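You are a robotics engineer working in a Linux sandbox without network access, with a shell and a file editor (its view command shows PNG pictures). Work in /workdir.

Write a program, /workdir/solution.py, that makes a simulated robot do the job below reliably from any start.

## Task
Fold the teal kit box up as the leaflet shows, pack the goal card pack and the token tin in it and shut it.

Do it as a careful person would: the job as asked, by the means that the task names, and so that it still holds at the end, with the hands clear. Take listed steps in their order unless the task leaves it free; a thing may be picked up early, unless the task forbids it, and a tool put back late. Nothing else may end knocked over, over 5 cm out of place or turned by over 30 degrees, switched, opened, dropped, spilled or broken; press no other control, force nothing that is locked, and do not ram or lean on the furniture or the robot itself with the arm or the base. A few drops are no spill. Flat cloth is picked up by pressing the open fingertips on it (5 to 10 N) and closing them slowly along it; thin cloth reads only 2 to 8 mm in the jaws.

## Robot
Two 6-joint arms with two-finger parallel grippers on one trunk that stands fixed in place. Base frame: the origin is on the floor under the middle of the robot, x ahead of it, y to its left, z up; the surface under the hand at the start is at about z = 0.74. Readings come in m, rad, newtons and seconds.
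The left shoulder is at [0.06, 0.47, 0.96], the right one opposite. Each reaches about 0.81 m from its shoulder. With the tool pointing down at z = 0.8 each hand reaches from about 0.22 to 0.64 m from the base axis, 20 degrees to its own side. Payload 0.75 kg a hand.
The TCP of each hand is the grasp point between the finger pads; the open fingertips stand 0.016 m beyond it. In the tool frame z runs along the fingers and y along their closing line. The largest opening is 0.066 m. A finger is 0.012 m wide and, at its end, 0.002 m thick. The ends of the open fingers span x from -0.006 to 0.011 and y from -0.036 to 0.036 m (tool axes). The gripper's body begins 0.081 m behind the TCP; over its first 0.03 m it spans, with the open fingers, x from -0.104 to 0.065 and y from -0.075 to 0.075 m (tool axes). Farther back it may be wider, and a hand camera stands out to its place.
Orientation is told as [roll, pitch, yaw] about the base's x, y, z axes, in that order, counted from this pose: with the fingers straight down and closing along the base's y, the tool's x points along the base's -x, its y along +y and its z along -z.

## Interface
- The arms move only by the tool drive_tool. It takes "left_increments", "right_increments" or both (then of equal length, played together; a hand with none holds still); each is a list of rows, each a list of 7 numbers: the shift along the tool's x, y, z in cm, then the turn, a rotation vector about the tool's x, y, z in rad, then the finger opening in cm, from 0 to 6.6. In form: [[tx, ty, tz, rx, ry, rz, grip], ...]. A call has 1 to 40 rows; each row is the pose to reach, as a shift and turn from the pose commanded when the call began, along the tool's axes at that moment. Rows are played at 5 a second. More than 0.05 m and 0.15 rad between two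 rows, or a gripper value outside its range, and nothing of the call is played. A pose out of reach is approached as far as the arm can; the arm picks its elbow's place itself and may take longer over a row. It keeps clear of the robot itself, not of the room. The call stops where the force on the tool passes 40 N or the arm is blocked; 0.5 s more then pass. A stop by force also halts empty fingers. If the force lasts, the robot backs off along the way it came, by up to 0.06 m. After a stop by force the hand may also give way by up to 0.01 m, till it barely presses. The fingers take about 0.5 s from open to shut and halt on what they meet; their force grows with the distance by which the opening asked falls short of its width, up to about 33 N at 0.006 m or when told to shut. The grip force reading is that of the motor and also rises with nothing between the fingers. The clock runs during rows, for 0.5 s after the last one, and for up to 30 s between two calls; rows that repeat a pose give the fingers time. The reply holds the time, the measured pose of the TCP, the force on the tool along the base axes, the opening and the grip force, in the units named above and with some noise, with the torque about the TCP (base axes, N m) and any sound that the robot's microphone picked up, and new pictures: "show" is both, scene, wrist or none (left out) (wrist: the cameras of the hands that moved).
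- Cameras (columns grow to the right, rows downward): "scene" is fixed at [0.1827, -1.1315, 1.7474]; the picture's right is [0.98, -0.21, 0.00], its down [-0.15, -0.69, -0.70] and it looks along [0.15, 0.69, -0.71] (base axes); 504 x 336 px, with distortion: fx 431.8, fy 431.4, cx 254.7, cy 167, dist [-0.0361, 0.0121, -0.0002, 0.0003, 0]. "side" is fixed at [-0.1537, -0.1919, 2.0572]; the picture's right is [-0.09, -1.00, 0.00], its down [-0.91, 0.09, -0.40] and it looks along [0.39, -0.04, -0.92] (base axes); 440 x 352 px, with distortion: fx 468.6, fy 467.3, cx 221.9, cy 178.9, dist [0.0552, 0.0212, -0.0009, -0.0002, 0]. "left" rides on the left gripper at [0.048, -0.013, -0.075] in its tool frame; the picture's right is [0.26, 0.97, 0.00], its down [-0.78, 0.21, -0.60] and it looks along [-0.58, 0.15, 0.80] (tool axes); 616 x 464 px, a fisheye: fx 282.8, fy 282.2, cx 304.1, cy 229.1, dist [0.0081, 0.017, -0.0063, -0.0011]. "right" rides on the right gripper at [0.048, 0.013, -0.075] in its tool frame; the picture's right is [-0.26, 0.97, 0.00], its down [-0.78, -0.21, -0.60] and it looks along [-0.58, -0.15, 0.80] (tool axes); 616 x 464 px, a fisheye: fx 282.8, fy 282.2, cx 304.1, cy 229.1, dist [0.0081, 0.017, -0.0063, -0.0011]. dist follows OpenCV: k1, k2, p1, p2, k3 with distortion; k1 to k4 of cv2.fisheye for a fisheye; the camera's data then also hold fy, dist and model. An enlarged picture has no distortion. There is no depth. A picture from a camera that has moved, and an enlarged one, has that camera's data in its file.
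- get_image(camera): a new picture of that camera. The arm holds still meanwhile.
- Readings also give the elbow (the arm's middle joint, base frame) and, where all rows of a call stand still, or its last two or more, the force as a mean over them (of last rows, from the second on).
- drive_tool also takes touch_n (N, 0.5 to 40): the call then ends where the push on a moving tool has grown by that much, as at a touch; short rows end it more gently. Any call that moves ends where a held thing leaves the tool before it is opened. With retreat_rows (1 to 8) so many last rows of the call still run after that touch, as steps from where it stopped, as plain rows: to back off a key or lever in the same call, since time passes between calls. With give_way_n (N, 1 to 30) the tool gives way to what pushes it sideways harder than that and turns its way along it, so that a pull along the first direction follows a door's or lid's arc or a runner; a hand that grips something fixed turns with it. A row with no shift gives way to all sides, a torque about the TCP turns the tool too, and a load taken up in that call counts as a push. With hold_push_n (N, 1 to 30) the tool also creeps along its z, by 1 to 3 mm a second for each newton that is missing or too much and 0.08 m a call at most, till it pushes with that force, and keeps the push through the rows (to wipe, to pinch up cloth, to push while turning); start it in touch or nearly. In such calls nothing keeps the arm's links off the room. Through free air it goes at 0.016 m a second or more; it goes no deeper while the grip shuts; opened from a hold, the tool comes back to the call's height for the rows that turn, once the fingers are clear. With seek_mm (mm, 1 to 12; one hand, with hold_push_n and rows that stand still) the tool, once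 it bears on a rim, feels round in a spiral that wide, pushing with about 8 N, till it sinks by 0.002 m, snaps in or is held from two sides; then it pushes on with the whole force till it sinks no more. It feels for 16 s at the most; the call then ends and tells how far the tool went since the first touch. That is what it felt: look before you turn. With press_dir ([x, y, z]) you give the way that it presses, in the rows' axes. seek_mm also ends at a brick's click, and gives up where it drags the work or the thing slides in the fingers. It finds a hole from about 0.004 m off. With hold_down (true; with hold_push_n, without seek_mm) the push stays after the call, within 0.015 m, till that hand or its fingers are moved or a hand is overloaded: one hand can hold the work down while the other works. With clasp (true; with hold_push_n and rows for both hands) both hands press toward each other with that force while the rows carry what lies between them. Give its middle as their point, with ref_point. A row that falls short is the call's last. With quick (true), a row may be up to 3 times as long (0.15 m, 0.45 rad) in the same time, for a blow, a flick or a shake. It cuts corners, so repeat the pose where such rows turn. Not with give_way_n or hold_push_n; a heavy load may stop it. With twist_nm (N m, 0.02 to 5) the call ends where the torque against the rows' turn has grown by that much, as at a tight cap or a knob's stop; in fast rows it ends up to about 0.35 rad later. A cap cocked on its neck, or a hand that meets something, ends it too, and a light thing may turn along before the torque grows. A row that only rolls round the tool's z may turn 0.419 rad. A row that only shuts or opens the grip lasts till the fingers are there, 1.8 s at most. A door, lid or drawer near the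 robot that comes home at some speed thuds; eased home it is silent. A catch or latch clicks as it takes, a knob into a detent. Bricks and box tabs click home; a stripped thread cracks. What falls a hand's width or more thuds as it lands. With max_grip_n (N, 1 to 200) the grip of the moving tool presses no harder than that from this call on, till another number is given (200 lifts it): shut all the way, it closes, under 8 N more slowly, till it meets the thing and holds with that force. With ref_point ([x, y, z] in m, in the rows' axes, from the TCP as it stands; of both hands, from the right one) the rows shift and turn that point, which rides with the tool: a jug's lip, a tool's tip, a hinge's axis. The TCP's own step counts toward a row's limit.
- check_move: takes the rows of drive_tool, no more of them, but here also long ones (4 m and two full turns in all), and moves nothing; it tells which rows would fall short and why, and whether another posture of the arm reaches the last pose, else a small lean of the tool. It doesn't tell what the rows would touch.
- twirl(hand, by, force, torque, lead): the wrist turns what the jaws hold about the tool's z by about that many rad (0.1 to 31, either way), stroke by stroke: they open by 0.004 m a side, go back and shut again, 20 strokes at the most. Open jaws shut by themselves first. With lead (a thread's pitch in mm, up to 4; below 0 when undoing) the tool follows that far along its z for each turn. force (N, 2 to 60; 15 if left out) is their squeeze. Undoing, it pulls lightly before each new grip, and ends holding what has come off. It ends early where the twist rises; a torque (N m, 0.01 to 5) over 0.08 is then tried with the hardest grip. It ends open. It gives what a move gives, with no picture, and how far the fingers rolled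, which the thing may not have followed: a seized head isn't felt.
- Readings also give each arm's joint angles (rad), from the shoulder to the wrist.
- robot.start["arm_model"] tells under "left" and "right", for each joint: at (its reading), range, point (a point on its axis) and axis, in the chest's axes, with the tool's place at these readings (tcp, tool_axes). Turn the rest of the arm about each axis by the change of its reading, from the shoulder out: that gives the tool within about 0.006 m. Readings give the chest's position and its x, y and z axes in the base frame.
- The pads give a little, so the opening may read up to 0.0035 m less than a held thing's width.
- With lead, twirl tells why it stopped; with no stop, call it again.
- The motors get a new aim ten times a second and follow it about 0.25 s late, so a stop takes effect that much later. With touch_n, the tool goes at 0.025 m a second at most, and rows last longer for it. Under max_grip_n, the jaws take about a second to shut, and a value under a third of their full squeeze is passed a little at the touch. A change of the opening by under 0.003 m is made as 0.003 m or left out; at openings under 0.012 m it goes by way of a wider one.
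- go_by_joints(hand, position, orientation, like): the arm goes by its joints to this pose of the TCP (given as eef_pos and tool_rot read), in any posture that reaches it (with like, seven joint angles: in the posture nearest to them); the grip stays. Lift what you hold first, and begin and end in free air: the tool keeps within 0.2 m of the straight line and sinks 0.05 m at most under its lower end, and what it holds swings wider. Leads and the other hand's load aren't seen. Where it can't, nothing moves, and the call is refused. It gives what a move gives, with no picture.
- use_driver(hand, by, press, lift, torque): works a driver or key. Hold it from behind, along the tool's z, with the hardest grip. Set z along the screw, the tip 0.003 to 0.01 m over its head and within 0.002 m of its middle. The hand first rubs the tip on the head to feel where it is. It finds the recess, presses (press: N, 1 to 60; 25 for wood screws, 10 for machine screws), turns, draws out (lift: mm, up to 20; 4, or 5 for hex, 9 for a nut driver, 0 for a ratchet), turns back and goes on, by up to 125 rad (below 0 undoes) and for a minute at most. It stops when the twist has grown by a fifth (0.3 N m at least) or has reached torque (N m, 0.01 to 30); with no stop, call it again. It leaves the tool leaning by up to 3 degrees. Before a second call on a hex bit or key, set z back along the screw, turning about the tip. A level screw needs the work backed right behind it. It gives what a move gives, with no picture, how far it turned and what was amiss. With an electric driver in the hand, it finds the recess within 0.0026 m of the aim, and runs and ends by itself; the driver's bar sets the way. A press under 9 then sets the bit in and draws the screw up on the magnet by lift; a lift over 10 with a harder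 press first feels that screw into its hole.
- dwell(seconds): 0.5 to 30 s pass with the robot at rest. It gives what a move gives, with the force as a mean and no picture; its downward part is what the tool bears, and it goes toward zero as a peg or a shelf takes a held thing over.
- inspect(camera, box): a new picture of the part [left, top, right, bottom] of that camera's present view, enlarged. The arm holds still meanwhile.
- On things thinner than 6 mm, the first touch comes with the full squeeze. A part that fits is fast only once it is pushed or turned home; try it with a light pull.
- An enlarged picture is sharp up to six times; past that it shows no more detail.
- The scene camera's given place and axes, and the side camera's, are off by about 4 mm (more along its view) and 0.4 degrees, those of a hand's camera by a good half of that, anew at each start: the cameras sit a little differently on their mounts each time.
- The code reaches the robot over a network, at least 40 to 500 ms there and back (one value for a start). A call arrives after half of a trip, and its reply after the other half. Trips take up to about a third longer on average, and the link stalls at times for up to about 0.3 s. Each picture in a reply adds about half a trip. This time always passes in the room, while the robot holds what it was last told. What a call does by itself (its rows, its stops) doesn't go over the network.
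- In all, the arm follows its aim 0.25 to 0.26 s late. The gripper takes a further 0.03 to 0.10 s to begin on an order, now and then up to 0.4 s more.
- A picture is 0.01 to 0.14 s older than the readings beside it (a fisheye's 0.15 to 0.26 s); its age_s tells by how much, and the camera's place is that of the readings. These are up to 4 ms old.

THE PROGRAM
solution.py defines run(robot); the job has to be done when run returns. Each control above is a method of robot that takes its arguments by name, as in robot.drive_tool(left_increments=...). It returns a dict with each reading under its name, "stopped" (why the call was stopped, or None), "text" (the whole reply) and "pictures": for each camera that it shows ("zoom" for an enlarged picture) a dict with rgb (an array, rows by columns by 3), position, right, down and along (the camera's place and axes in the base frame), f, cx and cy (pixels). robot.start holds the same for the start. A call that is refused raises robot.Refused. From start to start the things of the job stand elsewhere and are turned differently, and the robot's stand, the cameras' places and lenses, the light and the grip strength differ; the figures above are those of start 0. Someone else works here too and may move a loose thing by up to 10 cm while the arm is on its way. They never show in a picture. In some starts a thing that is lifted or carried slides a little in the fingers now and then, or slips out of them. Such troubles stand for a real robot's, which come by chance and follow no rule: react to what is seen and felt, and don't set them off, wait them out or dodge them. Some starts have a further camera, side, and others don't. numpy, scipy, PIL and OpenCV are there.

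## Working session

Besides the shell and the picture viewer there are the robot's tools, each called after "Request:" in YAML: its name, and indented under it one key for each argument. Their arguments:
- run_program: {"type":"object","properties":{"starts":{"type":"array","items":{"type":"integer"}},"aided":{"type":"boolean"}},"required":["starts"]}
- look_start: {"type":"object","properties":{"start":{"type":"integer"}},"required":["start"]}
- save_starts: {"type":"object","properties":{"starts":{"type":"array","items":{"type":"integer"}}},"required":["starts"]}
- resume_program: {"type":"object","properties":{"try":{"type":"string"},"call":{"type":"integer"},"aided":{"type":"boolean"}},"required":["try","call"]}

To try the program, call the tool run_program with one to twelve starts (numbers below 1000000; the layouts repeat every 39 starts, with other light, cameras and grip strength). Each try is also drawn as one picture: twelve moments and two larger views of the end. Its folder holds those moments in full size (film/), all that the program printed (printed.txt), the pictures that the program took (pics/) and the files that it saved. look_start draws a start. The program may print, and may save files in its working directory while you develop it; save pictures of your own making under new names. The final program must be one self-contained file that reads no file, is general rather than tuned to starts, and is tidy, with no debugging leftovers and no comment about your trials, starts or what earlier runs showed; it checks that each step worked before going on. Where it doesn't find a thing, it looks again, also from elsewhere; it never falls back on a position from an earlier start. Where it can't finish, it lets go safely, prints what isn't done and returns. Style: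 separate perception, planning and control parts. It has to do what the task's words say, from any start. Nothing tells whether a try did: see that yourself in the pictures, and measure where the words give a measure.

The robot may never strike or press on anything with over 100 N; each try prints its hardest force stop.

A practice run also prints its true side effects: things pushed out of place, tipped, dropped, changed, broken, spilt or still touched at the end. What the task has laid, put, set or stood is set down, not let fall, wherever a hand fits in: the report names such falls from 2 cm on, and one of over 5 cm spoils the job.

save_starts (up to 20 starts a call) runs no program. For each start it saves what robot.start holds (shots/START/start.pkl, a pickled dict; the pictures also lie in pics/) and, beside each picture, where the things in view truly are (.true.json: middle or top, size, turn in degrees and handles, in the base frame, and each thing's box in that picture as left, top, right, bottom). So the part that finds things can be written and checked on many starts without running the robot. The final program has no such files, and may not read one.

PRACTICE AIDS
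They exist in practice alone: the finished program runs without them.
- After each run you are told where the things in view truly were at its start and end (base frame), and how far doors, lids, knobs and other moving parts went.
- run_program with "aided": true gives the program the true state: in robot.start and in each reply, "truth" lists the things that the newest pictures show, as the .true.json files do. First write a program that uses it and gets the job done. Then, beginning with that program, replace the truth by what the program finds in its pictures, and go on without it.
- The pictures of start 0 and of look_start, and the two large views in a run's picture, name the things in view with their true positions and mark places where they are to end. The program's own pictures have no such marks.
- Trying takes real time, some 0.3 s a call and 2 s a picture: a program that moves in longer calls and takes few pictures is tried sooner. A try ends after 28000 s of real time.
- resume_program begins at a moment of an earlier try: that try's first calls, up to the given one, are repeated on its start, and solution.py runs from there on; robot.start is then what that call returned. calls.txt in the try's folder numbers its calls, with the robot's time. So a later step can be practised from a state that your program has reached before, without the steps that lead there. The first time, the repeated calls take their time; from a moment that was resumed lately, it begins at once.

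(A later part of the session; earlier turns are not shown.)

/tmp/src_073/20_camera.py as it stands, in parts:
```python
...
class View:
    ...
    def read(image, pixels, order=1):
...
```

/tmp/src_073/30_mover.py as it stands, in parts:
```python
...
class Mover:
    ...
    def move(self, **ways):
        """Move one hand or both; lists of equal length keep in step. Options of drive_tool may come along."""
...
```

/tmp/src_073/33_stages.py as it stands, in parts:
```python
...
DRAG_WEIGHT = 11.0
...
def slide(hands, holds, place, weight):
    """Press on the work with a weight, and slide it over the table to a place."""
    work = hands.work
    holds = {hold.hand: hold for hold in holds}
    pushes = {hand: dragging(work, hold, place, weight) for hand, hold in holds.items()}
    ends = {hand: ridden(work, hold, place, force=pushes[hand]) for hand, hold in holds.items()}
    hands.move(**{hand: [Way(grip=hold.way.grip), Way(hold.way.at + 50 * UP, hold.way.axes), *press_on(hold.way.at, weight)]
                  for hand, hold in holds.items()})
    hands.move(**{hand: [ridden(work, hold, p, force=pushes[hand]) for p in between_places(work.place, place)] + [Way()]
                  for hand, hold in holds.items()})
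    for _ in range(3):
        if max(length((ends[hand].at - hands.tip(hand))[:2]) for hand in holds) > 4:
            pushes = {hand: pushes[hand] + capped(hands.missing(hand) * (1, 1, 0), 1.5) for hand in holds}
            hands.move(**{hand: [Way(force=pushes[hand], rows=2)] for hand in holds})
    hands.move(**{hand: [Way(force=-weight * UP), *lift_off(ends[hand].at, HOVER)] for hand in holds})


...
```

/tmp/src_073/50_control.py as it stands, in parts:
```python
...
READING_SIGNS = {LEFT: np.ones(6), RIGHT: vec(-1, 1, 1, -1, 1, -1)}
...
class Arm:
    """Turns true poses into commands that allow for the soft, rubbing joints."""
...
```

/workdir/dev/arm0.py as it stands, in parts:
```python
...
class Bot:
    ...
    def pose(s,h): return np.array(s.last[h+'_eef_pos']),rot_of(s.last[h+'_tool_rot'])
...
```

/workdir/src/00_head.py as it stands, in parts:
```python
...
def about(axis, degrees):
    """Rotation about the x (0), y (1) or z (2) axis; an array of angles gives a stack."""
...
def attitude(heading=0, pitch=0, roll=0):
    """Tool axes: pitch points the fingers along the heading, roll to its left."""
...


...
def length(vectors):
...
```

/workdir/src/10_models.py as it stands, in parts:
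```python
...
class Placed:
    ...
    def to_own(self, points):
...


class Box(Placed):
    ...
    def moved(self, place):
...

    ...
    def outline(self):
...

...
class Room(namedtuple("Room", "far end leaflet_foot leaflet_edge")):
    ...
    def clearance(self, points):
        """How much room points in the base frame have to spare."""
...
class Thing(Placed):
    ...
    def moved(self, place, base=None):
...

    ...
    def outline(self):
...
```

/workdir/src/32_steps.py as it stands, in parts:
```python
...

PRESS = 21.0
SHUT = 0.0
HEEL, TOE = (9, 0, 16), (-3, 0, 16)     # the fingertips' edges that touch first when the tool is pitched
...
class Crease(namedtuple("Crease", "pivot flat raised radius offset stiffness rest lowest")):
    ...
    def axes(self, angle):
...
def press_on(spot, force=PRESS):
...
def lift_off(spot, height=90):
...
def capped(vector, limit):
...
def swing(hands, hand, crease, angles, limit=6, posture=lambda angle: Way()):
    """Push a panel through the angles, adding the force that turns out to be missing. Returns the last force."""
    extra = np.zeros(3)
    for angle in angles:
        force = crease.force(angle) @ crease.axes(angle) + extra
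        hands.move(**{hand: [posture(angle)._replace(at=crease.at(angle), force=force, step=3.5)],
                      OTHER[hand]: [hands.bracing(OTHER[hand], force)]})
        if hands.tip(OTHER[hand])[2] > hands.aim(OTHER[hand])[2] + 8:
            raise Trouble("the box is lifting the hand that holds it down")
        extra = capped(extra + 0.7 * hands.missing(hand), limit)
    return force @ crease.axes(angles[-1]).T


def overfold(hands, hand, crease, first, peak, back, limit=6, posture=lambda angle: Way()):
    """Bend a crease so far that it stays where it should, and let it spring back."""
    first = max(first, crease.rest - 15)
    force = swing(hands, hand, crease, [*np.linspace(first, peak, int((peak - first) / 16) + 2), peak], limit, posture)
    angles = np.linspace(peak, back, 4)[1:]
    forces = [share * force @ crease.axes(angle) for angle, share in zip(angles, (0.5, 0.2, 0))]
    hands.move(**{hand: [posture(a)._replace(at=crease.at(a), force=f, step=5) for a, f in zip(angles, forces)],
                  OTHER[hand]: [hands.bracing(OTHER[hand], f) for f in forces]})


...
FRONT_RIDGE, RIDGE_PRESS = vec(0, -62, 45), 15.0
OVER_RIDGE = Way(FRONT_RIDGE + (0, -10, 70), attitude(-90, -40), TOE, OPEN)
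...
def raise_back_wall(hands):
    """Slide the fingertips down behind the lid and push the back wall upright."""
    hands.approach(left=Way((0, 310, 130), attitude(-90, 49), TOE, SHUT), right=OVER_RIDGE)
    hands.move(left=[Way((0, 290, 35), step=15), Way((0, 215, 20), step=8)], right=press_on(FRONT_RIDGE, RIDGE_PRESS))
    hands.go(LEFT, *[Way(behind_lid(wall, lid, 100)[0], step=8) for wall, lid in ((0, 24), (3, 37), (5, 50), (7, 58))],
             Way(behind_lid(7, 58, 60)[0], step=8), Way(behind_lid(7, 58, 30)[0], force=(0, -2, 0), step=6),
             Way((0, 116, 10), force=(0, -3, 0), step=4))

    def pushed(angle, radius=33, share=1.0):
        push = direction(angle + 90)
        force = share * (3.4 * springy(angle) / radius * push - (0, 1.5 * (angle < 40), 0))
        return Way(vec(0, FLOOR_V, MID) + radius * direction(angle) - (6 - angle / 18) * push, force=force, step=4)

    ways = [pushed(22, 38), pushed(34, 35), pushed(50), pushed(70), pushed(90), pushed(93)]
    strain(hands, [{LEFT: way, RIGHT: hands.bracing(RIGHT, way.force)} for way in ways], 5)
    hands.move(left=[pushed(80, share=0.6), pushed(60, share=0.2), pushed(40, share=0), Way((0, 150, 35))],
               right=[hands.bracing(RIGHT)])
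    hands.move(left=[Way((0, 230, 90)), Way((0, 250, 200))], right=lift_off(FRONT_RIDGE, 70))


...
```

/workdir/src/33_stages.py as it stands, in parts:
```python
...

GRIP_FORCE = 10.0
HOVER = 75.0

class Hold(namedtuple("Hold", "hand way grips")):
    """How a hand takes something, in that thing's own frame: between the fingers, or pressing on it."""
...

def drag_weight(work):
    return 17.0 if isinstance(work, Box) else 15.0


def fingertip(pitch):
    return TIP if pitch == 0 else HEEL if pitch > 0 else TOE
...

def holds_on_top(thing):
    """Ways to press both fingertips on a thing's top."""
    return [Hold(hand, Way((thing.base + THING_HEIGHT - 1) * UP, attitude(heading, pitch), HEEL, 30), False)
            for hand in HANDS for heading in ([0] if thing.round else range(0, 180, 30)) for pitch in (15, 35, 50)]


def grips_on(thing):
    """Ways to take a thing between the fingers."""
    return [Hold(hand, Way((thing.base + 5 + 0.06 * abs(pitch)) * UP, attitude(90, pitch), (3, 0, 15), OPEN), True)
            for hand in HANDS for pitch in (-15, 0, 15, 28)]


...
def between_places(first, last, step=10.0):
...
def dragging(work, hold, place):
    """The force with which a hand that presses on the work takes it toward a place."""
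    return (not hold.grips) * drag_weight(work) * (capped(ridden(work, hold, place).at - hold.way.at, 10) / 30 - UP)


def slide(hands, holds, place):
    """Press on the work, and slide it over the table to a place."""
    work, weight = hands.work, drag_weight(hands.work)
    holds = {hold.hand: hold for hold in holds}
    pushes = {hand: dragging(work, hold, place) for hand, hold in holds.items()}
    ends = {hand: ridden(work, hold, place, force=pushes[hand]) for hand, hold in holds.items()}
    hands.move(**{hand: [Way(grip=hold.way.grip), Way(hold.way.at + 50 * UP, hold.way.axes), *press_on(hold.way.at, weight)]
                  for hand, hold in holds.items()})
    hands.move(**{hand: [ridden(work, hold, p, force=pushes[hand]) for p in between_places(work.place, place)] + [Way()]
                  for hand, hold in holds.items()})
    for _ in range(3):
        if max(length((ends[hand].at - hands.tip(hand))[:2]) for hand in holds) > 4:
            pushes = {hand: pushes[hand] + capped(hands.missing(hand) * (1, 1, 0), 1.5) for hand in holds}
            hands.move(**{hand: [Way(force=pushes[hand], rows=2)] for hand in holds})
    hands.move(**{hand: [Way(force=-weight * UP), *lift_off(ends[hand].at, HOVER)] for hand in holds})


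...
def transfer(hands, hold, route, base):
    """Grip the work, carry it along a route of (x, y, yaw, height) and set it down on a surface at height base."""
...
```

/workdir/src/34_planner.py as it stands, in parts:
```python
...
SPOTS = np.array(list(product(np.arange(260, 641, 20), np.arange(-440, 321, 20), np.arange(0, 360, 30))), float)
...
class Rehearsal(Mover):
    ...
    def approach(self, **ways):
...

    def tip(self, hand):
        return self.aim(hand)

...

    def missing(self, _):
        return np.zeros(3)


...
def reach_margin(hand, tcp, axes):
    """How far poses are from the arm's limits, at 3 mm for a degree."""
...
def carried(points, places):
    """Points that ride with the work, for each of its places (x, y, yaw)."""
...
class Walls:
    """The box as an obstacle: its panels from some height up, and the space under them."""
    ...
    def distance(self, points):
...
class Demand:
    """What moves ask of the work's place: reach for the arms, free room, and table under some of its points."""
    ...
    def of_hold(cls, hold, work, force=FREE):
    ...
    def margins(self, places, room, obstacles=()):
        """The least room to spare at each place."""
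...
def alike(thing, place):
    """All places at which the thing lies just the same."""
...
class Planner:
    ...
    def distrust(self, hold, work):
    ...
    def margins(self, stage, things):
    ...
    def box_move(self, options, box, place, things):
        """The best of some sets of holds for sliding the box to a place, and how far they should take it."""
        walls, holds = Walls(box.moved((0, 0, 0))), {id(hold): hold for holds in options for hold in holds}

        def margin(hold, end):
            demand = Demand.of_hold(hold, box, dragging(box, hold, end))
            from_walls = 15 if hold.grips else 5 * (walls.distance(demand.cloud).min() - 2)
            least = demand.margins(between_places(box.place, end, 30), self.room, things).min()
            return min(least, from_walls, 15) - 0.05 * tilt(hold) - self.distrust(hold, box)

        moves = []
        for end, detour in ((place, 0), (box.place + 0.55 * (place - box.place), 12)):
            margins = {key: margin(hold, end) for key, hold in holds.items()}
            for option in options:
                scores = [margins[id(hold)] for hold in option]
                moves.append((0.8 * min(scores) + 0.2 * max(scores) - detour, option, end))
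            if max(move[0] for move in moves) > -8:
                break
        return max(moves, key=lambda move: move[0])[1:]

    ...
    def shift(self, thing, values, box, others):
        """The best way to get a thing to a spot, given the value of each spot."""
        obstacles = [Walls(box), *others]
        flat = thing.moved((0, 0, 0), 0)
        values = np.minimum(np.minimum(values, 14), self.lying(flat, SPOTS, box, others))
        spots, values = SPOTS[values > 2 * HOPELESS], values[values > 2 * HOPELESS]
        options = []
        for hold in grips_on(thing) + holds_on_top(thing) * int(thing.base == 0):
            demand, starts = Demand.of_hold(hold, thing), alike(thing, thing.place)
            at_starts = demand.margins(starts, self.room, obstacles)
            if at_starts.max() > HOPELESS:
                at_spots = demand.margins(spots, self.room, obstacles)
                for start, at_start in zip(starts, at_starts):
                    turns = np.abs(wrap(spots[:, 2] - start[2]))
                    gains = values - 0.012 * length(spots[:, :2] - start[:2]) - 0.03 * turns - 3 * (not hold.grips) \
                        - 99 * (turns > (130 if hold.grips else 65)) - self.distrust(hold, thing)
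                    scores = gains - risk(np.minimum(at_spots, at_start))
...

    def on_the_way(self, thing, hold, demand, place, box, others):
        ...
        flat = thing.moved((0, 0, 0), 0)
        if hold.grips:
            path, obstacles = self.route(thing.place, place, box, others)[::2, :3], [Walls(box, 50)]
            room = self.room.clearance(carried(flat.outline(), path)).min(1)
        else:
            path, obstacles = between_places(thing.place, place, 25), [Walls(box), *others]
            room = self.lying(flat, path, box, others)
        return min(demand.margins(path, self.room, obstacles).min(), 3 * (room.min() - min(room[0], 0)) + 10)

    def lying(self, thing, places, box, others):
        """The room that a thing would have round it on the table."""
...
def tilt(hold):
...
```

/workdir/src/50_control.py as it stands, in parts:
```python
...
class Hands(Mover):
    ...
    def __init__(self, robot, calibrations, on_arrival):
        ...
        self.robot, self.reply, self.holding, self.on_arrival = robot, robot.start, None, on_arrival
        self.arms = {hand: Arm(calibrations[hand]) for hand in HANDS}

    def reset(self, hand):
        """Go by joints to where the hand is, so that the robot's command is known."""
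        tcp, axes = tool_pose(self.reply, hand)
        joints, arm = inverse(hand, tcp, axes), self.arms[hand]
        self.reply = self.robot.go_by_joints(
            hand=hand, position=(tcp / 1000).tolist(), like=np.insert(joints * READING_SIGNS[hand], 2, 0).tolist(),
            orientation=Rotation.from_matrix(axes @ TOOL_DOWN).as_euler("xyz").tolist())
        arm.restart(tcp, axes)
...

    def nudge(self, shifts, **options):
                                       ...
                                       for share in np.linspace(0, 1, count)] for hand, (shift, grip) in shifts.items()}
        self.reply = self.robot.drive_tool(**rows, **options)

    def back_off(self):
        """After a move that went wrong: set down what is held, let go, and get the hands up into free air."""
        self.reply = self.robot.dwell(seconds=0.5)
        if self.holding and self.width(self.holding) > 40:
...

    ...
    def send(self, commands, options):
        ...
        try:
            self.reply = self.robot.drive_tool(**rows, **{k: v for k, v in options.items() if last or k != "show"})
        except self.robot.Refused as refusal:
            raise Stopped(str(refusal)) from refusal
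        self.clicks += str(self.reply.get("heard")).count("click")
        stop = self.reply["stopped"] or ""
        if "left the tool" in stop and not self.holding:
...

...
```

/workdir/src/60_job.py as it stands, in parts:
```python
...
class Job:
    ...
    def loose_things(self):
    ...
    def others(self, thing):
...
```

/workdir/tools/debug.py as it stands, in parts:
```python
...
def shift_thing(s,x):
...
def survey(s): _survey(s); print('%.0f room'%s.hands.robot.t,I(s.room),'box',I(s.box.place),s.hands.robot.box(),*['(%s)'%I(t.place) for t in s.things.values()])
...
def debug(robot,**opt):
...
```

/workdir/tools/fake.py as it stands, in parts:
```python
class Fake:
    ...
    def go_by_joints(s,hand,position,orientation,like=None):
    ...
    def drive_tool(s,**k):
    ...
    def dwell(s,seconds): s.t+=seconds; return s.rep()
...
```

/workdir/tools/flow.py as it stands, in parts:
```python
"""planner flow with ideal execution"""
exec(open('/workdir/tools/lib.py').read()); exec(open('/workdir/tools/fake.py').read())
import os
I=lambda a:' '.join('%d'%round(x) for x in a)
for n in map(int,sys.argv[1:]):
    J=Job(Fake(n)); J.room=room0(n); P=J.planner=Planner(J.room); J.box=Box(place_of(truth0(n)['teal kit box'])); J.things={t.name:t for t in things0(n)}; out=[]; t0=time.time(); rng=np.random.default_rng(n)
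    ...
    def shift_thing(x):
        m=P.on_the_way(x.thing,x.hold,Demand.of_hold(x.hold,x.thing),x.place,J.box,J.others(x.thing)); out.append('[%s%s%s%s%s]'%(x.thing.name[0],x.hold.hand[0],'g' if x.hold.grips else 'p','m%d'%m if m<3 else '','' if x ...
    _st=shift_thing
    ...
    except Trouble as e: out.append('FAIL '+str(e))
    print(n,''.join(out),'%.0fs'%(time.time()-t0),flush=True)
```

```bash
cd /workdir; rm -rf /tmp/src_078; cp -r src /tmp/src_078; python3 - <<'E'
import sys; sys.path.insert(0,'/workdir/tools'); from sub import sub
# swing guard
sub('src/32_steps.py','''    """Push a panel through the angles, adding the force that turns out to be missing. Returns the last force."""''',
'''    """Push a panel through the angles or till it jams, adding the force that turns out to be missing.

    Returns the last angle, and the last force in the crease's axes.
    """''')
sub('src/32_steps.py','''        extra = capped(extra + 0.7 * hands.missing(hand), limit)
    return force @ crease.axes(angles[-1]).T
''','''        if hands.load(hand) > JAMMED:
            break
        extra = capped(extra + 0.7 * hands.missing(hand), limit)
    return angle, force @ crease.axes(angle).T
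''')
sub('src/32_steps.py','''    first = max(first, crease.rest - 15)
    force = swing(hands, hand, crease, [*np.linspace(first, peak, int((peak - first) / 16) + 2), peak], limit, posture)
''','''    first = min(max(first, crease.rest - 15), peak - 30)
    angles = [*np.linspace(first, peak - 21, int((peak - 21 - first) / 17) + 2), peak - 14, peak - 7, peak, peak]
    peak, force = swing(hands, hand, crease, angles, limit, posture)
''')
sub('src/32_steps.py','PRESS = 21.0\n','PRESS, JAMMED = 21.0, 27.0\n')
sub('src/34_planner.py','''    def missing(self, _):''','''    def load(self, hand):
        return length(self.pose[hand].force)

    def missing(self, _):''')
sub('src/50_control.py','''    def tip(self, hand):
        """Where the hand's working point has got to''','''    def load(self, hand):
        return length(vec(*self.reply[hand + "_force"]))

    def tip(self, hand):
        """Where the hand's working point has got to''')
# clicks
sub('src/50_control.py','''        self.arms = {hand: Arm(calibrations[hand]) for hand in HANDS}
''','''        self.arms = {hand: Arm(calibrations[hand]) for hand in HANDS}

    def call(self, control, **arguments):
        self.reply = control(**arguments)
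        self.clicks += str(self.reply.get("heard")).count("click")
''')
sub('src/50_control.py','''        self.reply = self.robot.go_by_joints(
            hand=hand, position=(tcp / 1000).tolist(), like=np.insert(joints * READING_SIGNS[hand], 2, 0).tolist(),
            orientation=Rotation.from_matrix(axes @ TOOL_DOWN).as_euler("xyz").tolist())''','''        self.call(self.robot.go_by_joints, hand=hand, position=(tcp / 1000).tolist(),
                  orientation=Rotation.from_matrix(axes @ TOOL_DOWN).as_euler("xyz").tolist(),
                  like=np.insert(joints * READING_SIGNS[hand], 2, 0).tolist())''')
sub('src/50_control.py','self.reply = self.robot.drive_tool(**rows, **options)','self.call(self.robot.drive_tool, **rows, **options)')
sub('src/50_control.py','self.reply = self.robot.dwell(seconds=0.5)','self.call(self.robot.dwell, seconds=0.5)')
sub('src/50_control.py','self.reply = self.robot.drive_tool(**rows, **{k','self.call(self.robot.drive_tool, **rows, **{k')
sub('src/50_control.py','''        self.clicks += str(self.reply.get("heard")).count("click")
        stop =''','''        stop =''')
# back wall holder
sub('src/32_steps.py','''    hands.approach(left=Way((0, 310, 130), attitude(-90, 49), TOE, SHUT), right=OVER_RIDGE)
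    hands.move(left=[Way((0, 290, 35), step=15), Way((0, 215, 20), step=8)], right=press_on(FRONT_RIDGE, RIDGE_PRESS))''',
'''    spot = vec(0, -22, 2)
    hands.approach(left=Way((0, 310, 130), attitude(-90, 49), TOE, SHUT),
                   right=Way(spot + 110 * UP, attitude(-90, -22), TOE, OPEN))
    hands.move(left=[Way((0, 290, 35), step=15), Way((0, 215, 20), step=8)], right=press_on(spot))''')
sub('src/32_steps.py','''Way((0, 250, 200))], right=lift_off(FRONT_RIDGE, 70))''','''Way((0, 250, 200))], right=lift_off(spot, 110))''')
# grips
sub('src/33_stages.py','''def holds_on_top(thing):
    """Ways to press both fingertips on a thing's top."""
    return [Hold(hand, Way((thing.base + THING_HEIGHT - 1) * UP, attitude(heading, pitch), HEEL, 30), False)
            for hand in HANDS for heading in ([0] if thing.round else range(0, 180, 30)) for pitch in (15, 35, 50)]


''','')
sub('src/33_stages.py','''    return [Hold(hand, Way((thing.base + 5 + 0.06 * abs(pitch)) * UP, attitude(90, pitch), (3, 0, 15), OPEN), True)
            for hand in HANDS for pitch in (-15, 0, 15, 28)]''','''    def way(pitch):
        return Way((thing.base + 3 + 6 * abs(sin(pitch)) + 5 * cos(pitch)) * UP, attitude(90, pitch), (3, 0, 11), OPEN)

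    return [Hold(hand, way(pitch), True) for hand in HANDS for pitch in (-15, 0, 15, 28, 40, 50)]''')
sub('src/33_stages.py','''def drag_weight(work):
    return 17.0 if isinstance(work, Box) else 15.0


''','')
sub('src/33_stages.py','GRIP_FORCE = 10.0\n','GRIP_FORCE, DRAG_WEIGHT = 10.0, 17.0\n')
sub('src/33_stages.py','(not hold.grips) * drag_weight(work) *','(not hold.grips) * DRAG_WEIGHT *')
sub('src/33_stages.py','work, weight = hands.work, drag_weight(hands.work)','work, weight = hands.work, DRAG_WEIGHT')
sub('src/34_planner.py','for hold in grips_on(thing) + holds_on_top(thing) * int(thing.base == 0):','for hold in grips_on(thing):')
sub('src/34_planner.py',''' - 0.03 * turns - 3 * (not hold.grips) \\
                        - 99 * (turns > (130 if hold.grips else 65)) - self.distrust(hold, thing)''',''' - 0.03 * turns - 0.04 * tilt(hold) \\
                        - 99 * (turns > 130) - self.distrust(hold, thing)''')
sub('src/34_planner.py','''        flat = thing.moved((0, 0, 0), 0)
        if hold.grips:
            path, obstacles = self.route(thing.place, place, box, others)[::2, :3], [Walls(box, 50)]
            room = self.room.clearance(carried(flat.outline(), path)).min(1)
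        else:
            path, obstacles = between_places(thing.place, place, 25), [Walls(box), *others]
            room = self.lying(flat, path, box, others)
        return min(demand.margins(path, self.room, obstacles).min(), 3''','''        path = self.route(thing.place, place, box, others)[::2, :3]
        room = self.room.clearance(carried(thing.moved((0, 0, 0), 0).outline(), path)).min(1)
        return min(demand.margins(path, self.room, [Walls(box, 50)]).min(), 3''')
sub('src/60_job.py','''            if hold.grips:
                route = self.planner.route(seen.place, shift.place, self.box, self.others(thing))
                transfer(self.hands, hold, route, shift.base)
            else:
                slide(self.hands, [hold], shift.place)
''','''            transfer(self.hands, hold, self.planner.route(seen.place, shift.place, self.box, self.others(thing)), shift.base)
''')
# pinches keep off the lid
sub('src/34_planner.py','''        walls, holds = Walls(box.moved((0, 0, 0))), {id(hold): hold for holds in options for hold in holds}
''','''        holds = {id(hold): hold for holds in options for hold in holds}
        walls = Walls(box.moved((0, 0, 0)), 52 if options[0][0].grips else 8)
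''')
sub('src/34_planner.py','''            from_walls = 15 if hold.grips else 5 * (walls.distance(demand.cloud).min() - 2)
''','''            gap = walls.distance(demand.cloud).min()
            from_walls = 2 * (gap - 12) if hold.grips else 5 * (gap - 2)
''')
sub('tools/flow.py',"""'g' if x.hold.grips else 'p',""","""'%d'%tilt(x.hold),""")
E
bash tools/par.sh tools/flow.py
```

```text
0 > 0> 1> 2 3:m6> 4 5> 6> 7>>> 8>(h0) 9> 10 11 12 pack>[gr27][tl27] 14 4s
1 > 0> 1>(h-7) 2 3:m5> 4 5> 6>(h-1) 7>>> 8> 9> 10 11 12 pack>[tl14]FAIL could not pack the box 8s
2 > 0> 1> 2> 3> 4> 5> 6> 7>>> 8> 9> 10 11 12 pack>[gr27][tl40] 14 6s
3 [gl40 60 6]> 0> 1> 2 3> 4 5> 6> 7>>> 8>(sw-2)(h1) 9> 10 11 12 pack>[gl40 46 -6][gr0][tl14] 14 9s
4 [tr50 30 -30][gr0 32 -40]> 0> 1> 2> 3>> 4> 5> 6>> 7>>> 8> 9> 10 11> 12 pack>[gr0][tr0] 14 6s
5 [tr50 28 -34][gr14m1 30 -44]> 0> 1>>>(h-7) 2>(h-5) 3:m6>> 4> 5> 6>> 7>>> 8:m0> 9> 10 11> 12 pack>[gr0][tr14] 14 6s
6 > 0 1> 2 3> 4> 5> 6> 7>> 8> 9> 10 11 12 pack>[tl27]FAIL could not pack the box 11s
7 > 0 1> 2 3> 4> 5> 6> 7>> 8> 9> 10 11 12 pack>[tl27]FAIL could not pack the box 11s
8 [tl50 56 12][gr0 32 -36]> 0> 1> 2> 3:m6>> 4> 5> 6>> 7>>> 8:m0> 9> 10 11> 12 pack>[gr0][tl50m-5 46 14][tl0] 14 9s
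9 [tl50 56 22][gl40 52 -6]> 0:m7> 1> 2>(sw2) 3:m2> 4> 5>(sw1)[gl40m-7 54 -2]> 6:m2>(h-2) 7>>> 8:m-6> 9> 10 11> 12 pack>[gl50m1 46 6][gl0][tl50m-4 46 22][tl0] 14 16s
10 [gr27m-4 30 -30]> 0> 1>(h-4) 2>(h-6) 3> 4:m7 5> 6>(h-7) 7>>> 8:m6> 9> 10 11> 12 pack>[gr0][tl14] 14 4s
11 > 0 1> 2 3> 4 5> 6> 7>> 8> 9> 10 11 12 pack>[tl27]FAIL could not pack the box 8s
12 > 0 1> 2 3 4> 5> 6> 7>> 8> 9> 10 11 12 pack>[gl27 54 18][gl0][tr27]> 14 9s
13 > 0> 1>(h-3) 2> 3> 4:m2> 5> 6:m6> 7>> 8:m7> 9> 10 11 12 pack>[gl40 52 14][gl0m-1][tr14] 14 13s
14 [tl50 58 14]>(h-8) 0> 1> 2 3:m6> 4> 5> 6> 7>>> 8>(h-4) 9> 10 11 12 pack>[gr50m-10 48 10][gl14][tl14 50 6][tl14] 14 11s
15 [gr27 36 -34][tl27 58 10]> 0> 1> 2> 3> 4 5> 6> 7>>> 8> 9> 10 11 12 pack>[gr0][tl27 52 10][tl14] 14 10s
16 [gr14m-8 30 -32][tl50 54 -4]> 0> 1> 2> 3:m5> 4> 5> 6> 7>>> 8:m-2> 9> 10 11> 12 pack>[gr0][tl50m1 46 2][tl14] 14 9s
17 > 0 1> 2 3> 4 5> 6 7>>> 8> 9> 10 11 12 pack>[gr14][tr40 54 -8][tr14]> 14 9s
18 > 0 1> 2 3> 4 5> 6> 7>> 8> 9> 10 11 12 pack>[gr0m-8 56 -22][gr0][tr14]> 14 7s
19 > 0> 1>(h-7) 2:m7 3:m7> 4> 5> 6:m3>(h-4) 7>(h-4)>(h-4)> 8:m5>(h-3) 9> 10 11 12 pack>[gr50m1 48 12][gl14][tl14 50 24][tl14] 14 10s
```

```bash
cd /workdir; cat > /tmp/why.py <<'E'
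exec(open('/workdir/tools/flow.py').read().replace("    print(n,''.join(out)","    globals().update(J=J,P=P); why(); print(n,''.join(out)").replace("for n in map(int","""def why():
    for t in J.loose_things():
        print('room',I(J.room),'box',I(J.box.place),t.name,I(t.place),'own',I(J.box.to_own(t.origin)[:2]))
        for h in grips_on(t):
            D=Demand.of_hold(h,t); pa=alike(t,t.place); tn=about(2,pa[:,2])[:,None]
            r=np.min([reach_margin(k,carried(q,pa),tn@a).min(1) for k,(q,a) in D.poses.items()],0)
            if r.max()>-15: print(' ',h.hand,'%d'%tilt(h),'reach',I(r),'| room',I(J.room.clearance(carried(D.cloud,pa)).min(1)),'| walls',I(Walls(J.box).distance(carried(D.cloud,pa)).min(1)),'| others',[I(o.distance(carried(D.low,pa)).min(1)) for o in J.others(t)])
for n in map(int"""))
E
python3 /tmp/why.py 1 6 7 11
```

```text
room 650 245 435 -235 box 310 39 0 goal card pack 555 -123 -167 own 244 -164
  right 14 reach 7 -37 | room -39 -5 | walls 50 50 | others ['261 239']
  right 14 reach -37 5 | room -5 -21 | walls 50 50 | others ['250 260']
  right 27 reach -41 12 | room 1 -27 | walls 50 50 | others ['235 265']
  right 40 reach -47 10 | room 7 -56 | walls 50 50 | others ['217 269']
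  right 50 reach -53 3 | room 15 -80 | walls 50 50 | others ['212 269']
1 > 0> 1>(h-7) 2 3:m5> 4 5> 6>(h-1) 7>>> 8> 9> 10 11 12 pack>[tl14]FAIL could not pack the box 9s
room 705 210 490 -270 box 349 -4 25 goal card pack 624 -110 -146 own 206 -211
6 > 0 1> 2 3> 4> 5> 6> 7>> 8> 9> 10 11 12 pack>[tl27]FAIL could not pack the box 10s
room 700 180 485 -300 box 345 -19 29 goal card pack 629 -67 -169 own 224 -181
7 > 0 1> 2 3> 4> 5> 6> 7>> 8> 9> 10 11 12 pack>[tl27]FAIL could not pack the box 11s
room 690 220 475 -260 box 304 35 0 goal card pack 598 -99 -1 own 294 -134
  right 40 reach -7 -46 | room -19 -14 | walls 50 50 | others ['291 259']
  right 50 reach -7 -51 | room -44 -15 | walls 50 50 | others ['293 257']
11 > 0 1> 2 3> 4 5> 6> 7>> 8> 9> 10 11 12 pack>[tl27]FAIL could not pack the box 9s
```

```bash
cd /workdir; python3 - <<'E'
import glob,re,numpy as np
seen=set()
for f in sorted(glob.glob('runs/*/out.txt')):
    L=open(f).read().split('\n')
    for i,l in enumerate(L):
        m=re.match(r'\s+(goal|token).* (left|right) press p(\d+) \((.*?)\)>\((.*?)\)',l)
        if m:
            n=next((x for x in L[i+1:i+6] if x.strip().startswith('now')),None)
            if not n: continue
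            a,b=[np.array(m[k].split(),float) for k in(4,5)]; c=np.array(re.search(r'now \((.*?)\)',n)[1].split(),float)
            key=(f[5:-8],m[1],m[2],m[3])
            if key in seen: continue
            seen.add(key); d=b[:2]-a[:2]; print(f[5:-8],m[1],m[2],'p'+m[3],a[:2],'want',d,'got %.2f'%((c[:2]-a[:2])@d/(d@d+1)))
E
```

```text
073_start1 goal right p35 [ 560. -117.] want [-40.  17.] got 1.20
073_start15 goal right p50 [529. -70.] want [ 51. -70.] got 0.03
073_start3 goal right p50 [510. -20.] want [  70. -120.] got 0.12
073_start5 goal left p50 [487. -53.] want [53. 73.] got 0.13
073_start9 token left p50 [435. 199.] want [105. -39.] got -0.01
078_start15 token left p50 [585.  96.] want [-65.   4.] got 0.00
078_start16 token left p50 [481. 185.] want [ 59. -25.] got 0.29
078_start3 goal right p50 [510. -21.] want [  70. -119.] got 0.04
078_start3 goal left p50 [512. -26.] want [68. 26.] got 0.11
078_start5 token left p50 [444.  99.] want [96.  1.] got 0.00
078_start8 token left p50 [461. 113.] want [ 79. -13.] got -0.10
078_start8 token left p14 [502. 141.] want [-2. 19.] got 1.58
078_start9 token left p50 [435. 199.] want [105. -59.] got 0.62
078_start9 goal left p50 [503.   0.] want [ 37. -40.] got 0.00
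080_start3 goal right p50 [510. -21.] want [  70. -119.] got 0.05
```

```bash
cd /workdir; python3 - <<'E'
import sys; sys.path.insert(0,'/workdir/tools'); from sub import sub
sub('src/33_stages.py','''def grips_on(thing):''','''def holds_on_top(thing):
    """Ways to press both fingertips on a thing's top; they slip if the hand leans farther."""
    return [Hold(hand, Way((thing.base + THING_HEIGHT - 1) * UP, attitude(heading, pitch), HEEL, 30), False)
            for hand in HANDS for heading in ([0] if thing.round else range(0, 180, 30)) for pitch in (15, 35)]


def grips_on(thing):''')
sub('src/34_planner.py','''        for hold in grips_on(thing):
            demand, starts''','''        for hold in grips_on(thing) + holds_on_top(thing) * int(thing.base == 0):
            demand, starts''')
sub('src/34_planner.py',''' - 0.04 * tilt(hold) \\
                        - 99 * (turns > 130) - self.distrust(hold, thing)''',''' - 0.04 * tilt(hold) \\
                        - 6 * (not hold.grips) - 99 * (turns > (130 if hold.grips else 65)) - self.distrust(hold, thing)''')
sub('src/34_planner.py','''        path = self.route(thing.place, place, box, others)[::2, :3]
        room = self.room.clearance(carried(thing.moved((0, 0, 0), 0).outline(), path)).min(1)
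        return min(demand.margins(path, self.room, [Walls(box, 50)]).min(), 3''','''        flat = thing.moved((0, 0, 0), 0)
        if hold.grips:
            path, obstacles = self.route(thing.place, place, box, others)[::2, :3], [Walls(box, 50)]
            room = self.room.clearance(carried(flat.outline(), path)).min(1)
        else:
            path, obstacles = between_places(thing.place, place, 25), [Walls(box), *others]
            room = self.lying(flat, path, box, others)
        return min(demand.margins(path, self.room, obstacles).min(), 3''')
sub('src/60_job.py','''            transfer(self.hands, hold, self.planner.route(seen.place, shift.place, self.box, self.others(thing)), shift.base)
''','''            if hold.grips:
                route = self.planner.route(seen.place, shift.place, self.box, self.others(thing))
                transfer(self.hands, hold, route, shift.base)
            else:
                slide(self.hands, [hold], shift.place)
''')
sub('src/33_stages.py','work, weight = hands.work, DRAG_WEIGHT','work = hands.work')
sub('src/33_stages.py','*press_on(hold.way.at, weight)]','*press_on(hold.way.at, DRAG_WEIGHT)]')
sub('src/33_stages.py','Way(force=-weight * UP), *lift_off(ends','Way(force=-DRAG_WEIGHT * UP), *lift_off(ends')
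sub('tools/flow.py',"""'%d'%tilt(x.hold),""","""'P'*(not x.hold.grips)+'%d'%tilt(x.hold),""")
E
cat > solution.py <<'E'
exec(open('/workdir/tools/debug.py').read())
def drags(job):
    global grips_on
    job.survey(); keep=grips_on
    for name in (PACK.name,TIN.name):
        for press in (1,0):
            t=job.things[name]; grips_on=(lambda t: []) if press else (lambda t:[h for h in keep(t) if tilt(h)>35])
            if not press: globals()['holds_on_top'],k2=(lambda t: []),holds_on_top
            v=14-abs(length(SPOTS[:,:2]-t.place[:2])-80)/3-(SPOTS[:,0]>t.place[0]-20)*8*press
            sh=job.planner.shift(t,v,job.box,job.others(t))
            if not press: globals()['holds_on_top']=k2
            if sh: job.shift_thing(sh)
            else: print('none',name,press)
def run(robot): debug(robot,first=drags)
E
bash tools/par.sh tools/flow.py
```

```text
0 > 0> 1> 2 3:m6> 4 5> 6> 7>>> 8>(h0) 9> 10 11 12 pack>[gr27][tl27] 14 4s
1 > 0> 1>(h-7) 2 3:m5> 4 5> 6>(h-1) 7>>> 8> 9> 10 11 12 pack>[grP35 52 -14][gr0][tl14] 14 8s
2 > 0> 1> 2> 3> 4> 5> 6> 7>>> 8> 9> 10 11 12 pack>[gr27][tl40] 14 6s
3 [gl40 60 6]> 0> 1> 2 3> 4 5> 6> 7>>> 8>(sw-2)(h1) 9> 10 11 12 pack>[gl40 46 -6][gr0][tl14] 14 10s
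4 [tr50 30 -30][gr0 32 -40]> 0> 1> 2> 3>> 4> 5> 6>> 7>>> 8> 9> 10 11> 12 pack>[gr0][tr0] 14 6s
5 [tr50 28 -34][gr14m1 30 -44]> 0> 1>>>(h-7) 2>(h-5) 3:m6>> 4> 5> 6>> 7>>> 8:m0> 9> 10 11> 12 pack>[gr0][tr14] 14 7s
6 > 0 1> 2 3> 4> 5> 6> 7>> 8> 9> 10 11 12 pack>[grP35 52 -14][gr0][tl27]> 14 9s
7 > 0 1> 2 3> 4> 5> 6> 7>> 8> 9> 10 11 12 pack>[grP35m0 52 -14][gr0][tl27]> 14 9s
8 [tl50 56 12][gr0 32 -36]> 0> 1> 2> 3:m6>> 4> 5> 6>> 7>>> 8:m0> 9> 10 11> 12 pack>[gr0][tl50m-5 46 14][tl0] 14 10s
9 [tl50 56 22][gl40 52 -6]> 0:m7> 1> 2>(sw2) 3:m2> 4> 5>(sw1) 6:m-2>(h-2) 7>>> 8:m-5> 9> 10 11> 12 pack>[gl40 46 6][gl0][tl50m-7 42 28][tl14] 14 20s
10 [gr27m-4 30 -30]> 0> 1>(h-4) 2>(h-6) 3> 4:m7 5> 6>(h-7) 7>>> 8:m6> 9> 10 11> 12 pack>[gr0][tl14] 14 5s
11 > 0 1> 2 3> 4 5> 6> 7>> 8> 9> 10 11 12 pack>[grP35 52 -14][gr0][tl27] 14 7s
12 > 0 1> 2 3 4> 5> 6> 7>> 8> 9> 10 11 12 pack>[gl27 54 18][gl0][tr27]> 14 11s
13 > 0> 1>(h-3) 2> 3> 4:m2> 5> 6:m6> 7>> 8:m7> 9> 10 11 12 pack>[gl40 52 14][gl0m-1][tr14] 14 16s
14 [tl50 58 14]>(h-8) 0> 1> 2 3:m6> 4> 5> 6> 7>>> 8>(h-4) 9> 10 11 12 pack>[glP35 48 10][gl14][tl14 50 6][tl14] 14 13s
15 [gr27 36 -34][tl27 58 10]> 0> 1> 2> 3> 4 5> 6> 7>>> 8> 9> 10 11 12 pack>[gr0][tl27 52 10][tl14] 14 11s
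16 [gr14m-8 30 -32][tl50 54 -4]> 0> 1> 2> 3:m5> 4> 5> 6> 7>>> 8:m-2> 9> 10 11> 12 pack>[gr0][tl50m1 46 2][tl14] 14 9s
17 > 0 1> 2 3> 4 5> 6 7>>> 8> 9> 10 11 12 pack>[gr14][tr40 54 -8][tr14]> 14 10s
18 > 0 1> 2 3> 4 5> 6> 7>> 8> 9> 10 11 12 pack>[grP35 56 -22][gr0][tr14]> 14 10s
19 > 0> 1>(h-7) 2:m7 3:m7> 4> 5> 6:m3>(h-4) 7>(h-4)>(h-4)> 8:m5>(h-3) 9> 10 11 12 pack>[glP14 50 12][gl14][tl14 50 24][tl14] 14 14s
```

Request:
run_program:
  starts: [6,7,11]
  aided: true

```text
start 6: the program ran to its end; ended at 115 s after 38 calls; force stops 0; side effects: none; picture: runs/082_start6/film.png
truly, at the start (base frame, m): teal kit box middle [0.328, -0.173, 0.741], turned 25.0 degrees; goal card pack middle [0.624, -0.11, 0.749], turned -146.0 degrees; teal kit box inside top [0.328, -0.171, 0.743], turned 25.0 degrees; token tin middle [0.584, 0.071, 0.749], turned -53.0 degrees; teal kit box wall top middle [0.379, -0.28, 0.741], turned to -0.0 degrees (shut 90.0, open 0.0); teal kit box inner wall middle [0.389, -0.302, 0.741], turned to 0.0 degrees (shut 90.0, open 0.0); teal kit box front wall middle [0.368, -0.257, 0.741], turned to -0.0 degrees (shut 90.0, open 0.0); teal kit box left front ear middle [0.274, -0.304, 0.741], turned to -0.0 degrees (shut 90.0, open 0.0); teal kit box right lid wing middle [0.336, 0.034, 0.741], turned to 0.0 degrees (shut 90.0, open 0.0); teal kit box lid middle [0.251, -0.009, 0.741], turned to -0.0 degrees (shut 90.0, open 0.0); teal kit box lid flap middle [0.215, 0.066, 0.741], turned to 0.0 degrees (shut 90.0, open 0.0); teal kit box right front ear middle [0.464, -0.214, 0.741], turned to -0.0 degrees (shut 90.0, open 0.0); teal kit box left side middle [0.233, -0.218, 0.741], turned to 0.0 degrees (shut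 90.0, open 0.0); teal kit box back wall middle [0.288, -0.089, 0.741], turned to -0.0 degrees (shut 90.0, open 0.0); teal kit box right back ear middle [0.384, -0.044, 0.741], turned to 0.0 degrees (shut 90.0, open 0.0); teal kit box left lid wing middle [0.163, -0.048, 0.741], turned to 0.0 degrees (shut 90.0, open 0.0)
truly, at the end (base frame, m): teal kit box middle [0.328, -0.173, 0.741], turned 25.0 degrees; goal card pack middle [0.571, -0.179, 0.749], turned -149.0 degrees; teal kit box inside top [0.328, -0.171, 0.743], turned 25.0 degrees; token tin middle [0.575, 0.061, 0.749], turned -51.0 degrees; teal kit box wall top middle [0.379, -0.28, 0.741], turned to -0.0 degrees (shut 90.0, open 0.0); teal kit box front wall middle [0.368, -0.257, 0.741], turned to -0.0 degrees (shut 90.0, open 0.0); teal kit box inner wall middle [0.389, -0.302, 0.741], turned to 0.0 degrees (shut 90.0, open 0.0); teal kit box right lid wing middle [0.336, 0.034, 0.741], turned to 0.0 degrees (shut 90.0, open 0.0); teal kit box right back ear middle [0.384, -0.044, 0.741], turned to 0.0 degrees (shut 90.0, open 0.0); teal kit box left front ear middle [0.274, -0.304, 0.741], turned to -0.0 degrees (shut 90.0, open 0.0); teal kit box lid middle [0.251, -0.009, 0.741], turned to -0.0 degrees (shut 90.0, open 0.0); teal kit box back wall middle [0.288, -0.089, 0.741], turned to -0.0 degrees (shut 90.0, open 0.0); teal kit box right front ear middle [0.464, -0.214, 0.741], turned to -0.0 degrees (shut 90.0, open 0.0); teal kit box right side middle [0.424, -0.128, 0.741], turned to 0.0 degrees (shut 90.0, open 0.0); teal kit box left side middle [0.233, -0.218, 0.741], turned to 0.0 degrees (shut 90.0, open 0.0); teal kit box lid flap middle [0.215, 0.066, 0.741], turned to 0.0 degrees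 (shut 90.0, open 0.0)
truly, parts that move: teal kit box wall top turns from 90 (shut) to 0 (open) degrees: -0 at the start, -0 to -0 on the way, -0 at the end; teal kit box inner wall turns from 90 (shut) to 0 (open) degrees: 0 at the start, 0 to 0 on the way, 0 at the end; teal kit box front wall turns from 90 (shut) to 0 (open) degrees: -0 at the start, -0 to -0 on the way, -0 at the end; teal kit box left front ear turns from 90 (shut) to 0 (open) degrees: -0 at the start, -0 to -0 on the way, -0 at the end; teal kit box right lid wing turns from 90 (shut) to 0 (open) degrees: 0 at the start, 0 to 0 on the way, 0 at the end; teal kit box lid turns from 90 (shut) to 0 (open) degrees: -0 at the start, -0 to -0 on the way, -0 at the end; teal kit box lid flap turns from 90 (shut) to 0 (open) degrees: 0 at the start, 0 to 0 on the way, 0 at the end; teal kit box right front ear turns from 90 (shut) to 0 (open) degrees: -0 at the start, -0 to -0 on the way, -0 at the end

start 7: the program ran to its end; ended at 138 s after 47 calls; force stops 0; side effects: none; picture: runs/082_start7/film.png
truly, at the start (base frame, m): teal kit box middle [0.387, -0.099, 0.741], turned 33.0 degrees; goal card pack middle [0.629, -0.067, 0.749], turned -169.0 degrees; teal kit box inside top [0.387, -0.098, 0.743], turned 33.0 degrees; token tin middle [0.546, 0.045, 0.749], turned 108.0 degrees; teal kit box left front ear middle [0.352, -0.237, 0.741], turned to -0.0 degrees (shut 90.0, open 0.0); teal kit box inner wall middle [0.466, -0.219, 0.741], turned to 0.0 degrees (shut 90.0, open 0.0); teal kit box wall top middle [0.452, -0.198, 0.741], turned to -0.0 degrees (shut 90.0, open 0.0); teal kit box front wall middle [0.439, -0.177, 0.741], turned to -0.0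 degrees (shut 90.0, open 0.0); teal kit box left side middle [0.299, -0.157, 0.741], turned to 0.0 degrees (shut 90.0, open 0.0); teal kit box right front ear middle [0.528, -0.121, 0.741], turned to -0.0 degrees (shut 90.0, open 0.0); box leaflet middle [0.582, -0.512, 0.873], turned -89.0 degrees; teal kit box right side middle [0.476, -0.041, 0.741], turned to 0.0 degrees (shut 90.0, open 0.0); teal kit box left back ear middle [0.249, -0.08, 0.741], turned to 0.0 degrees (shut 90.0, open 0.0); teal kit box back wall middle [0.336, -0.021, 0.741], turned to -0.0 degrees (shut 90.0, open 0.0); teal kit box right back ear middle [0.425, 0.036, 0.741], turned to 0.0 degrees (shut 90.0, open 0.0)
truly, at the end (base frame, m): teal kit box middle [0.387, -0.099, 0.741], turned 33.0 degrees; goal card pack middle [0.64, 0.054, 0.749], turned -150.0 degrees; teal kit box inside top [0.387, -0.098, 0.743], turned 33.0 degrees; token tin middle [0.517, 0.131, 0.749], turned 110.0 degrees; teal kit box wall top middle [0.452, -0.198, 0.741], turned to -0.0 degrees (shut 90.0, open 0.0); teal kit box right back ear middle [0.425, 0.036, 0.741], turned to 0.0 degrees (shut 90.0, open 0.0); teal kit box front wall middle [0.439, -0.177, 0.741], turned to -0.0 degrees (shut 90.0, open 0.0); teal kit box inner wall middle [0.466, -0.219, 0.741], turned to 0.0 degrees (shut 90.0, open 0.0); teal kit box left front ear middle [0.352, -0.237, 0.741], turned to -0.0 degrees (shut 90.0, open 0.0); teal kit box right lid wing middle [0.366, 0.107, 0.741], turned to 0.0 degrees (shut 90.0, open 0.0); teal kit box right side middle [0.476, -0.041, 0.741], turned to 0.0 degrees (shut 90.0, open 0.0); teal kit box back wall middle [0.336, -0.021, 0.741], turned to -0.0 degrees (shut 90.0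, open 0.0); teal kit box left side middle [0.299, -0.157, 0.741], turned to 0.0 degrees (shut 90.0, open 0.0); teal kit box right front ear middle [0.528, -0.121, 0.741], turned to -0.0 degrees (shut 90.0, open 0.0); teal kit box lid middle [0.288, 0.052, 0.741], turned to -0.0 degrees (shut 90.0, open 0.0); teal kit box lid flap middle [0.242, 0.122, 0.741], turned to 0.0 degrees (shut 90.0, open 0.0)
truly, parts that move: teal kit box left front ear turns from 90 (shut) to 0 (open) degrees: -0 at the start, -0 to -0 on the way, -0 at the end; teal kit box inner wall turns from 90 (shut) to 0 (open) degrees: 0 at the start, 0 to 0 on the way, 0 at the end; teal kit box wall top turns from 90 (shut) to 0 (open) degrees: -0 at the start, -0 to -0 on the way, -0 at the end; teal kit box front wall turns from 90 (shut) to 0 (open) degrees: -0 at the start, -0 to -0 on the way, -0 at the end; teal kit box left side turns from 90 (shut) to 0 (open) degrees: 0 at the start, 0 to 0 on the way, 0 at the end; teal kit box right front ear turns from 90 (shut) to 0 (open) degrees: -0 at the start, -0 to -0 on the way, -0 at the end; teal kit box right side turns from 90 (shut) to 0 (open) degrees: 0 at the start, 0 to 0 on the way, 0 at the end; teal kit box left back ear turns from 90 (shut) to 0 (open) degrees: 0 at the start, 0 to 0 on the way, 0 at the end

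start 11: the program ran to its end; ended at 113 s after 39 calls; force stops 0; side effects: none; picture: runs/082_start11/film.png
truly, at the start (base frame, m): teal kit box middle [0.345, -0.057, 0.741], turned 25.0 degrees; goal card pack middle [0.598, -0.099, 0.749], turned -1.0 degrees; teal kit box inside top [0.345, -0.055, 0.743], turned 25.0 degrees; token tin middle [0.567, 0.051, 0.749], turned -147.0 degrees; teal kit box right lid wing middle [0.354, 0.15, 0.741], turned to 0.0 degrees (shut 90.0, open 0.0); teal kit box lid middle [0.269, 0.108, 0.741], turned to -0.0 degrees (shut 90.0, open 0.0); teal kit box right back ear middle [0.402, 0.072, 0.741], turned to 0.0 degrees (shut 90.0, open 0.0); teal kit box lid flap middle [0.233, 0.183, 0.741], turned to 0.0 degrees (shut 90.0, open 0.0); teal kit box back wall middle [0.306, 0.028, 0.741], turned to -0.0 degrees (shut 90.0, open 0.0); teal kit box front wall middle [0.385, -0.141, 0.741], turned to -0.0 degrees (shut 90.0, open 0.0); teal kit box left front ear middle [0.29, -0.188, 0.741], turned to -0.0 degrees (shut 90.0, open 0.0); teal kit box wall top middle [0.395, -0.164, 0.741], turned to -0.0 degrees (shut 90.0, open 0.0); teal kit box left side middle [0.249, -0.101, 0.741], turned to 0.0 degrees (shut 90.0, open 0.0); teal kit box inner wall middle [0.406, -0.186, 0.741], turned to 0.0 degrees (shut 90.0, open 0.0); teal kit box left lid wing middle [0.181, 0.07, 0.741], turned to 0.0 degrees (shut 90.0, open 0.0); teal kit box right side middle [0.441, -0.012, 0.741], turned to 0.0 degrees (shut 90.0, open 0.0)
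truly, at the end (base frame, m): teal kit box middle [0.345, -0.057, 0.741], turned 25.0 degrees; goal card pack middle [0.555, -0.169, 0.749], turned -2.0 degrees; teal kit box inside top [0.345, -0.055, 0.743], turned 25.0 degrees; token tin middle [0.539, 0.054, 0.749], turned -147.0 degrees; teal kit box wall top middle [0.395, -0.164, 0.741], turned to -0.0 degrees (shut 90.0, open 0.0); teal kit box front wall middle [0.385, -0.141, 0.741], turned to -0.0 degrees (shut 90.0, open 0.0); teal kit box right back ear middle [0.402, 0.072, 0.741], turned to 0.0 degrees (shut 90.0, open 0.0); teal kit box inner wall middle [0.406, -0.186, 0.741], turned to 0.0 degrees (shut 90.0, open 0.0); teal kit box right lid wing middle [0.354, 0.15, 0.741], turned to 0.0 degrees (shut 90.0, open 0.0); teal kit box left front ear middle [0.29, -0.188, 0.741], turned to -0.0 degrees (shut 90.0, open 0.0); teal kit box back wall middle [0.306, 0.028, 0.741], turned to -0.0 degrees (shut 90.0, open 0.0); teal kit box lid middle [0.269, 0.108, 0.741], turned to -0.0 degrees (shut 90.0, open 0.0); teal kit box right side middle [0.441, -0.012, 0.741], turned to 0.0 degrees (shut 90.0, open 0.0); teal kit box right front ear middle [0.481, -0.098, 0.741], turned to -0.0 degrees (shut 90.0, open 0.0); teal kit box left side middle [0.249, -0.101, 0.741], turned to 0.0 degrees (shut 90.0, open 0.0); teal kit box lid flap middle [0.233, 0.183, 0.741], turned to 0.0 degrees (shut 90.0, open 0.0)
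truly, parts that move: teal kit box right lid wing turns from 90 (shut) to 0 (open) degrees: 0 at the start, 0 to 0 on the way, 0 at the end; teal kit box lid turns from 90 (shut) to 0 (open) degrees: -0 at the start, -0 to -0 on the way, -0 at the end; teal kit box right back ear turns from 90 (shut) to 0 (open) degrees: 0 at the start, 0 to 0 on the way, 0 at the end; teal kit box lid flap turns from 90 (shut) to 0 (open) degrees: 0 at the start, 0 to 0 on the way, 0 at the end; teal kit box back wall turns from 90 (shut) to 0 (open) degrees: -0 at the start, -0 to -0 on the way, -0 at the end; teal kit box front wall turns from 90 (shut) to 0 (open) degrees: -0 at the start, -0 to -0 on the way, -0 at the end; teal kit box left front ear turns from 90 (shut) to 0 (open) degrees: -0 at the start, -0 to -0 on the way, -0 at the end; teal kit box wall top turns from 90 (shut) to 0 (open) degrees: -0 at the start, -0 to -0 on the way, -0 at the end
```

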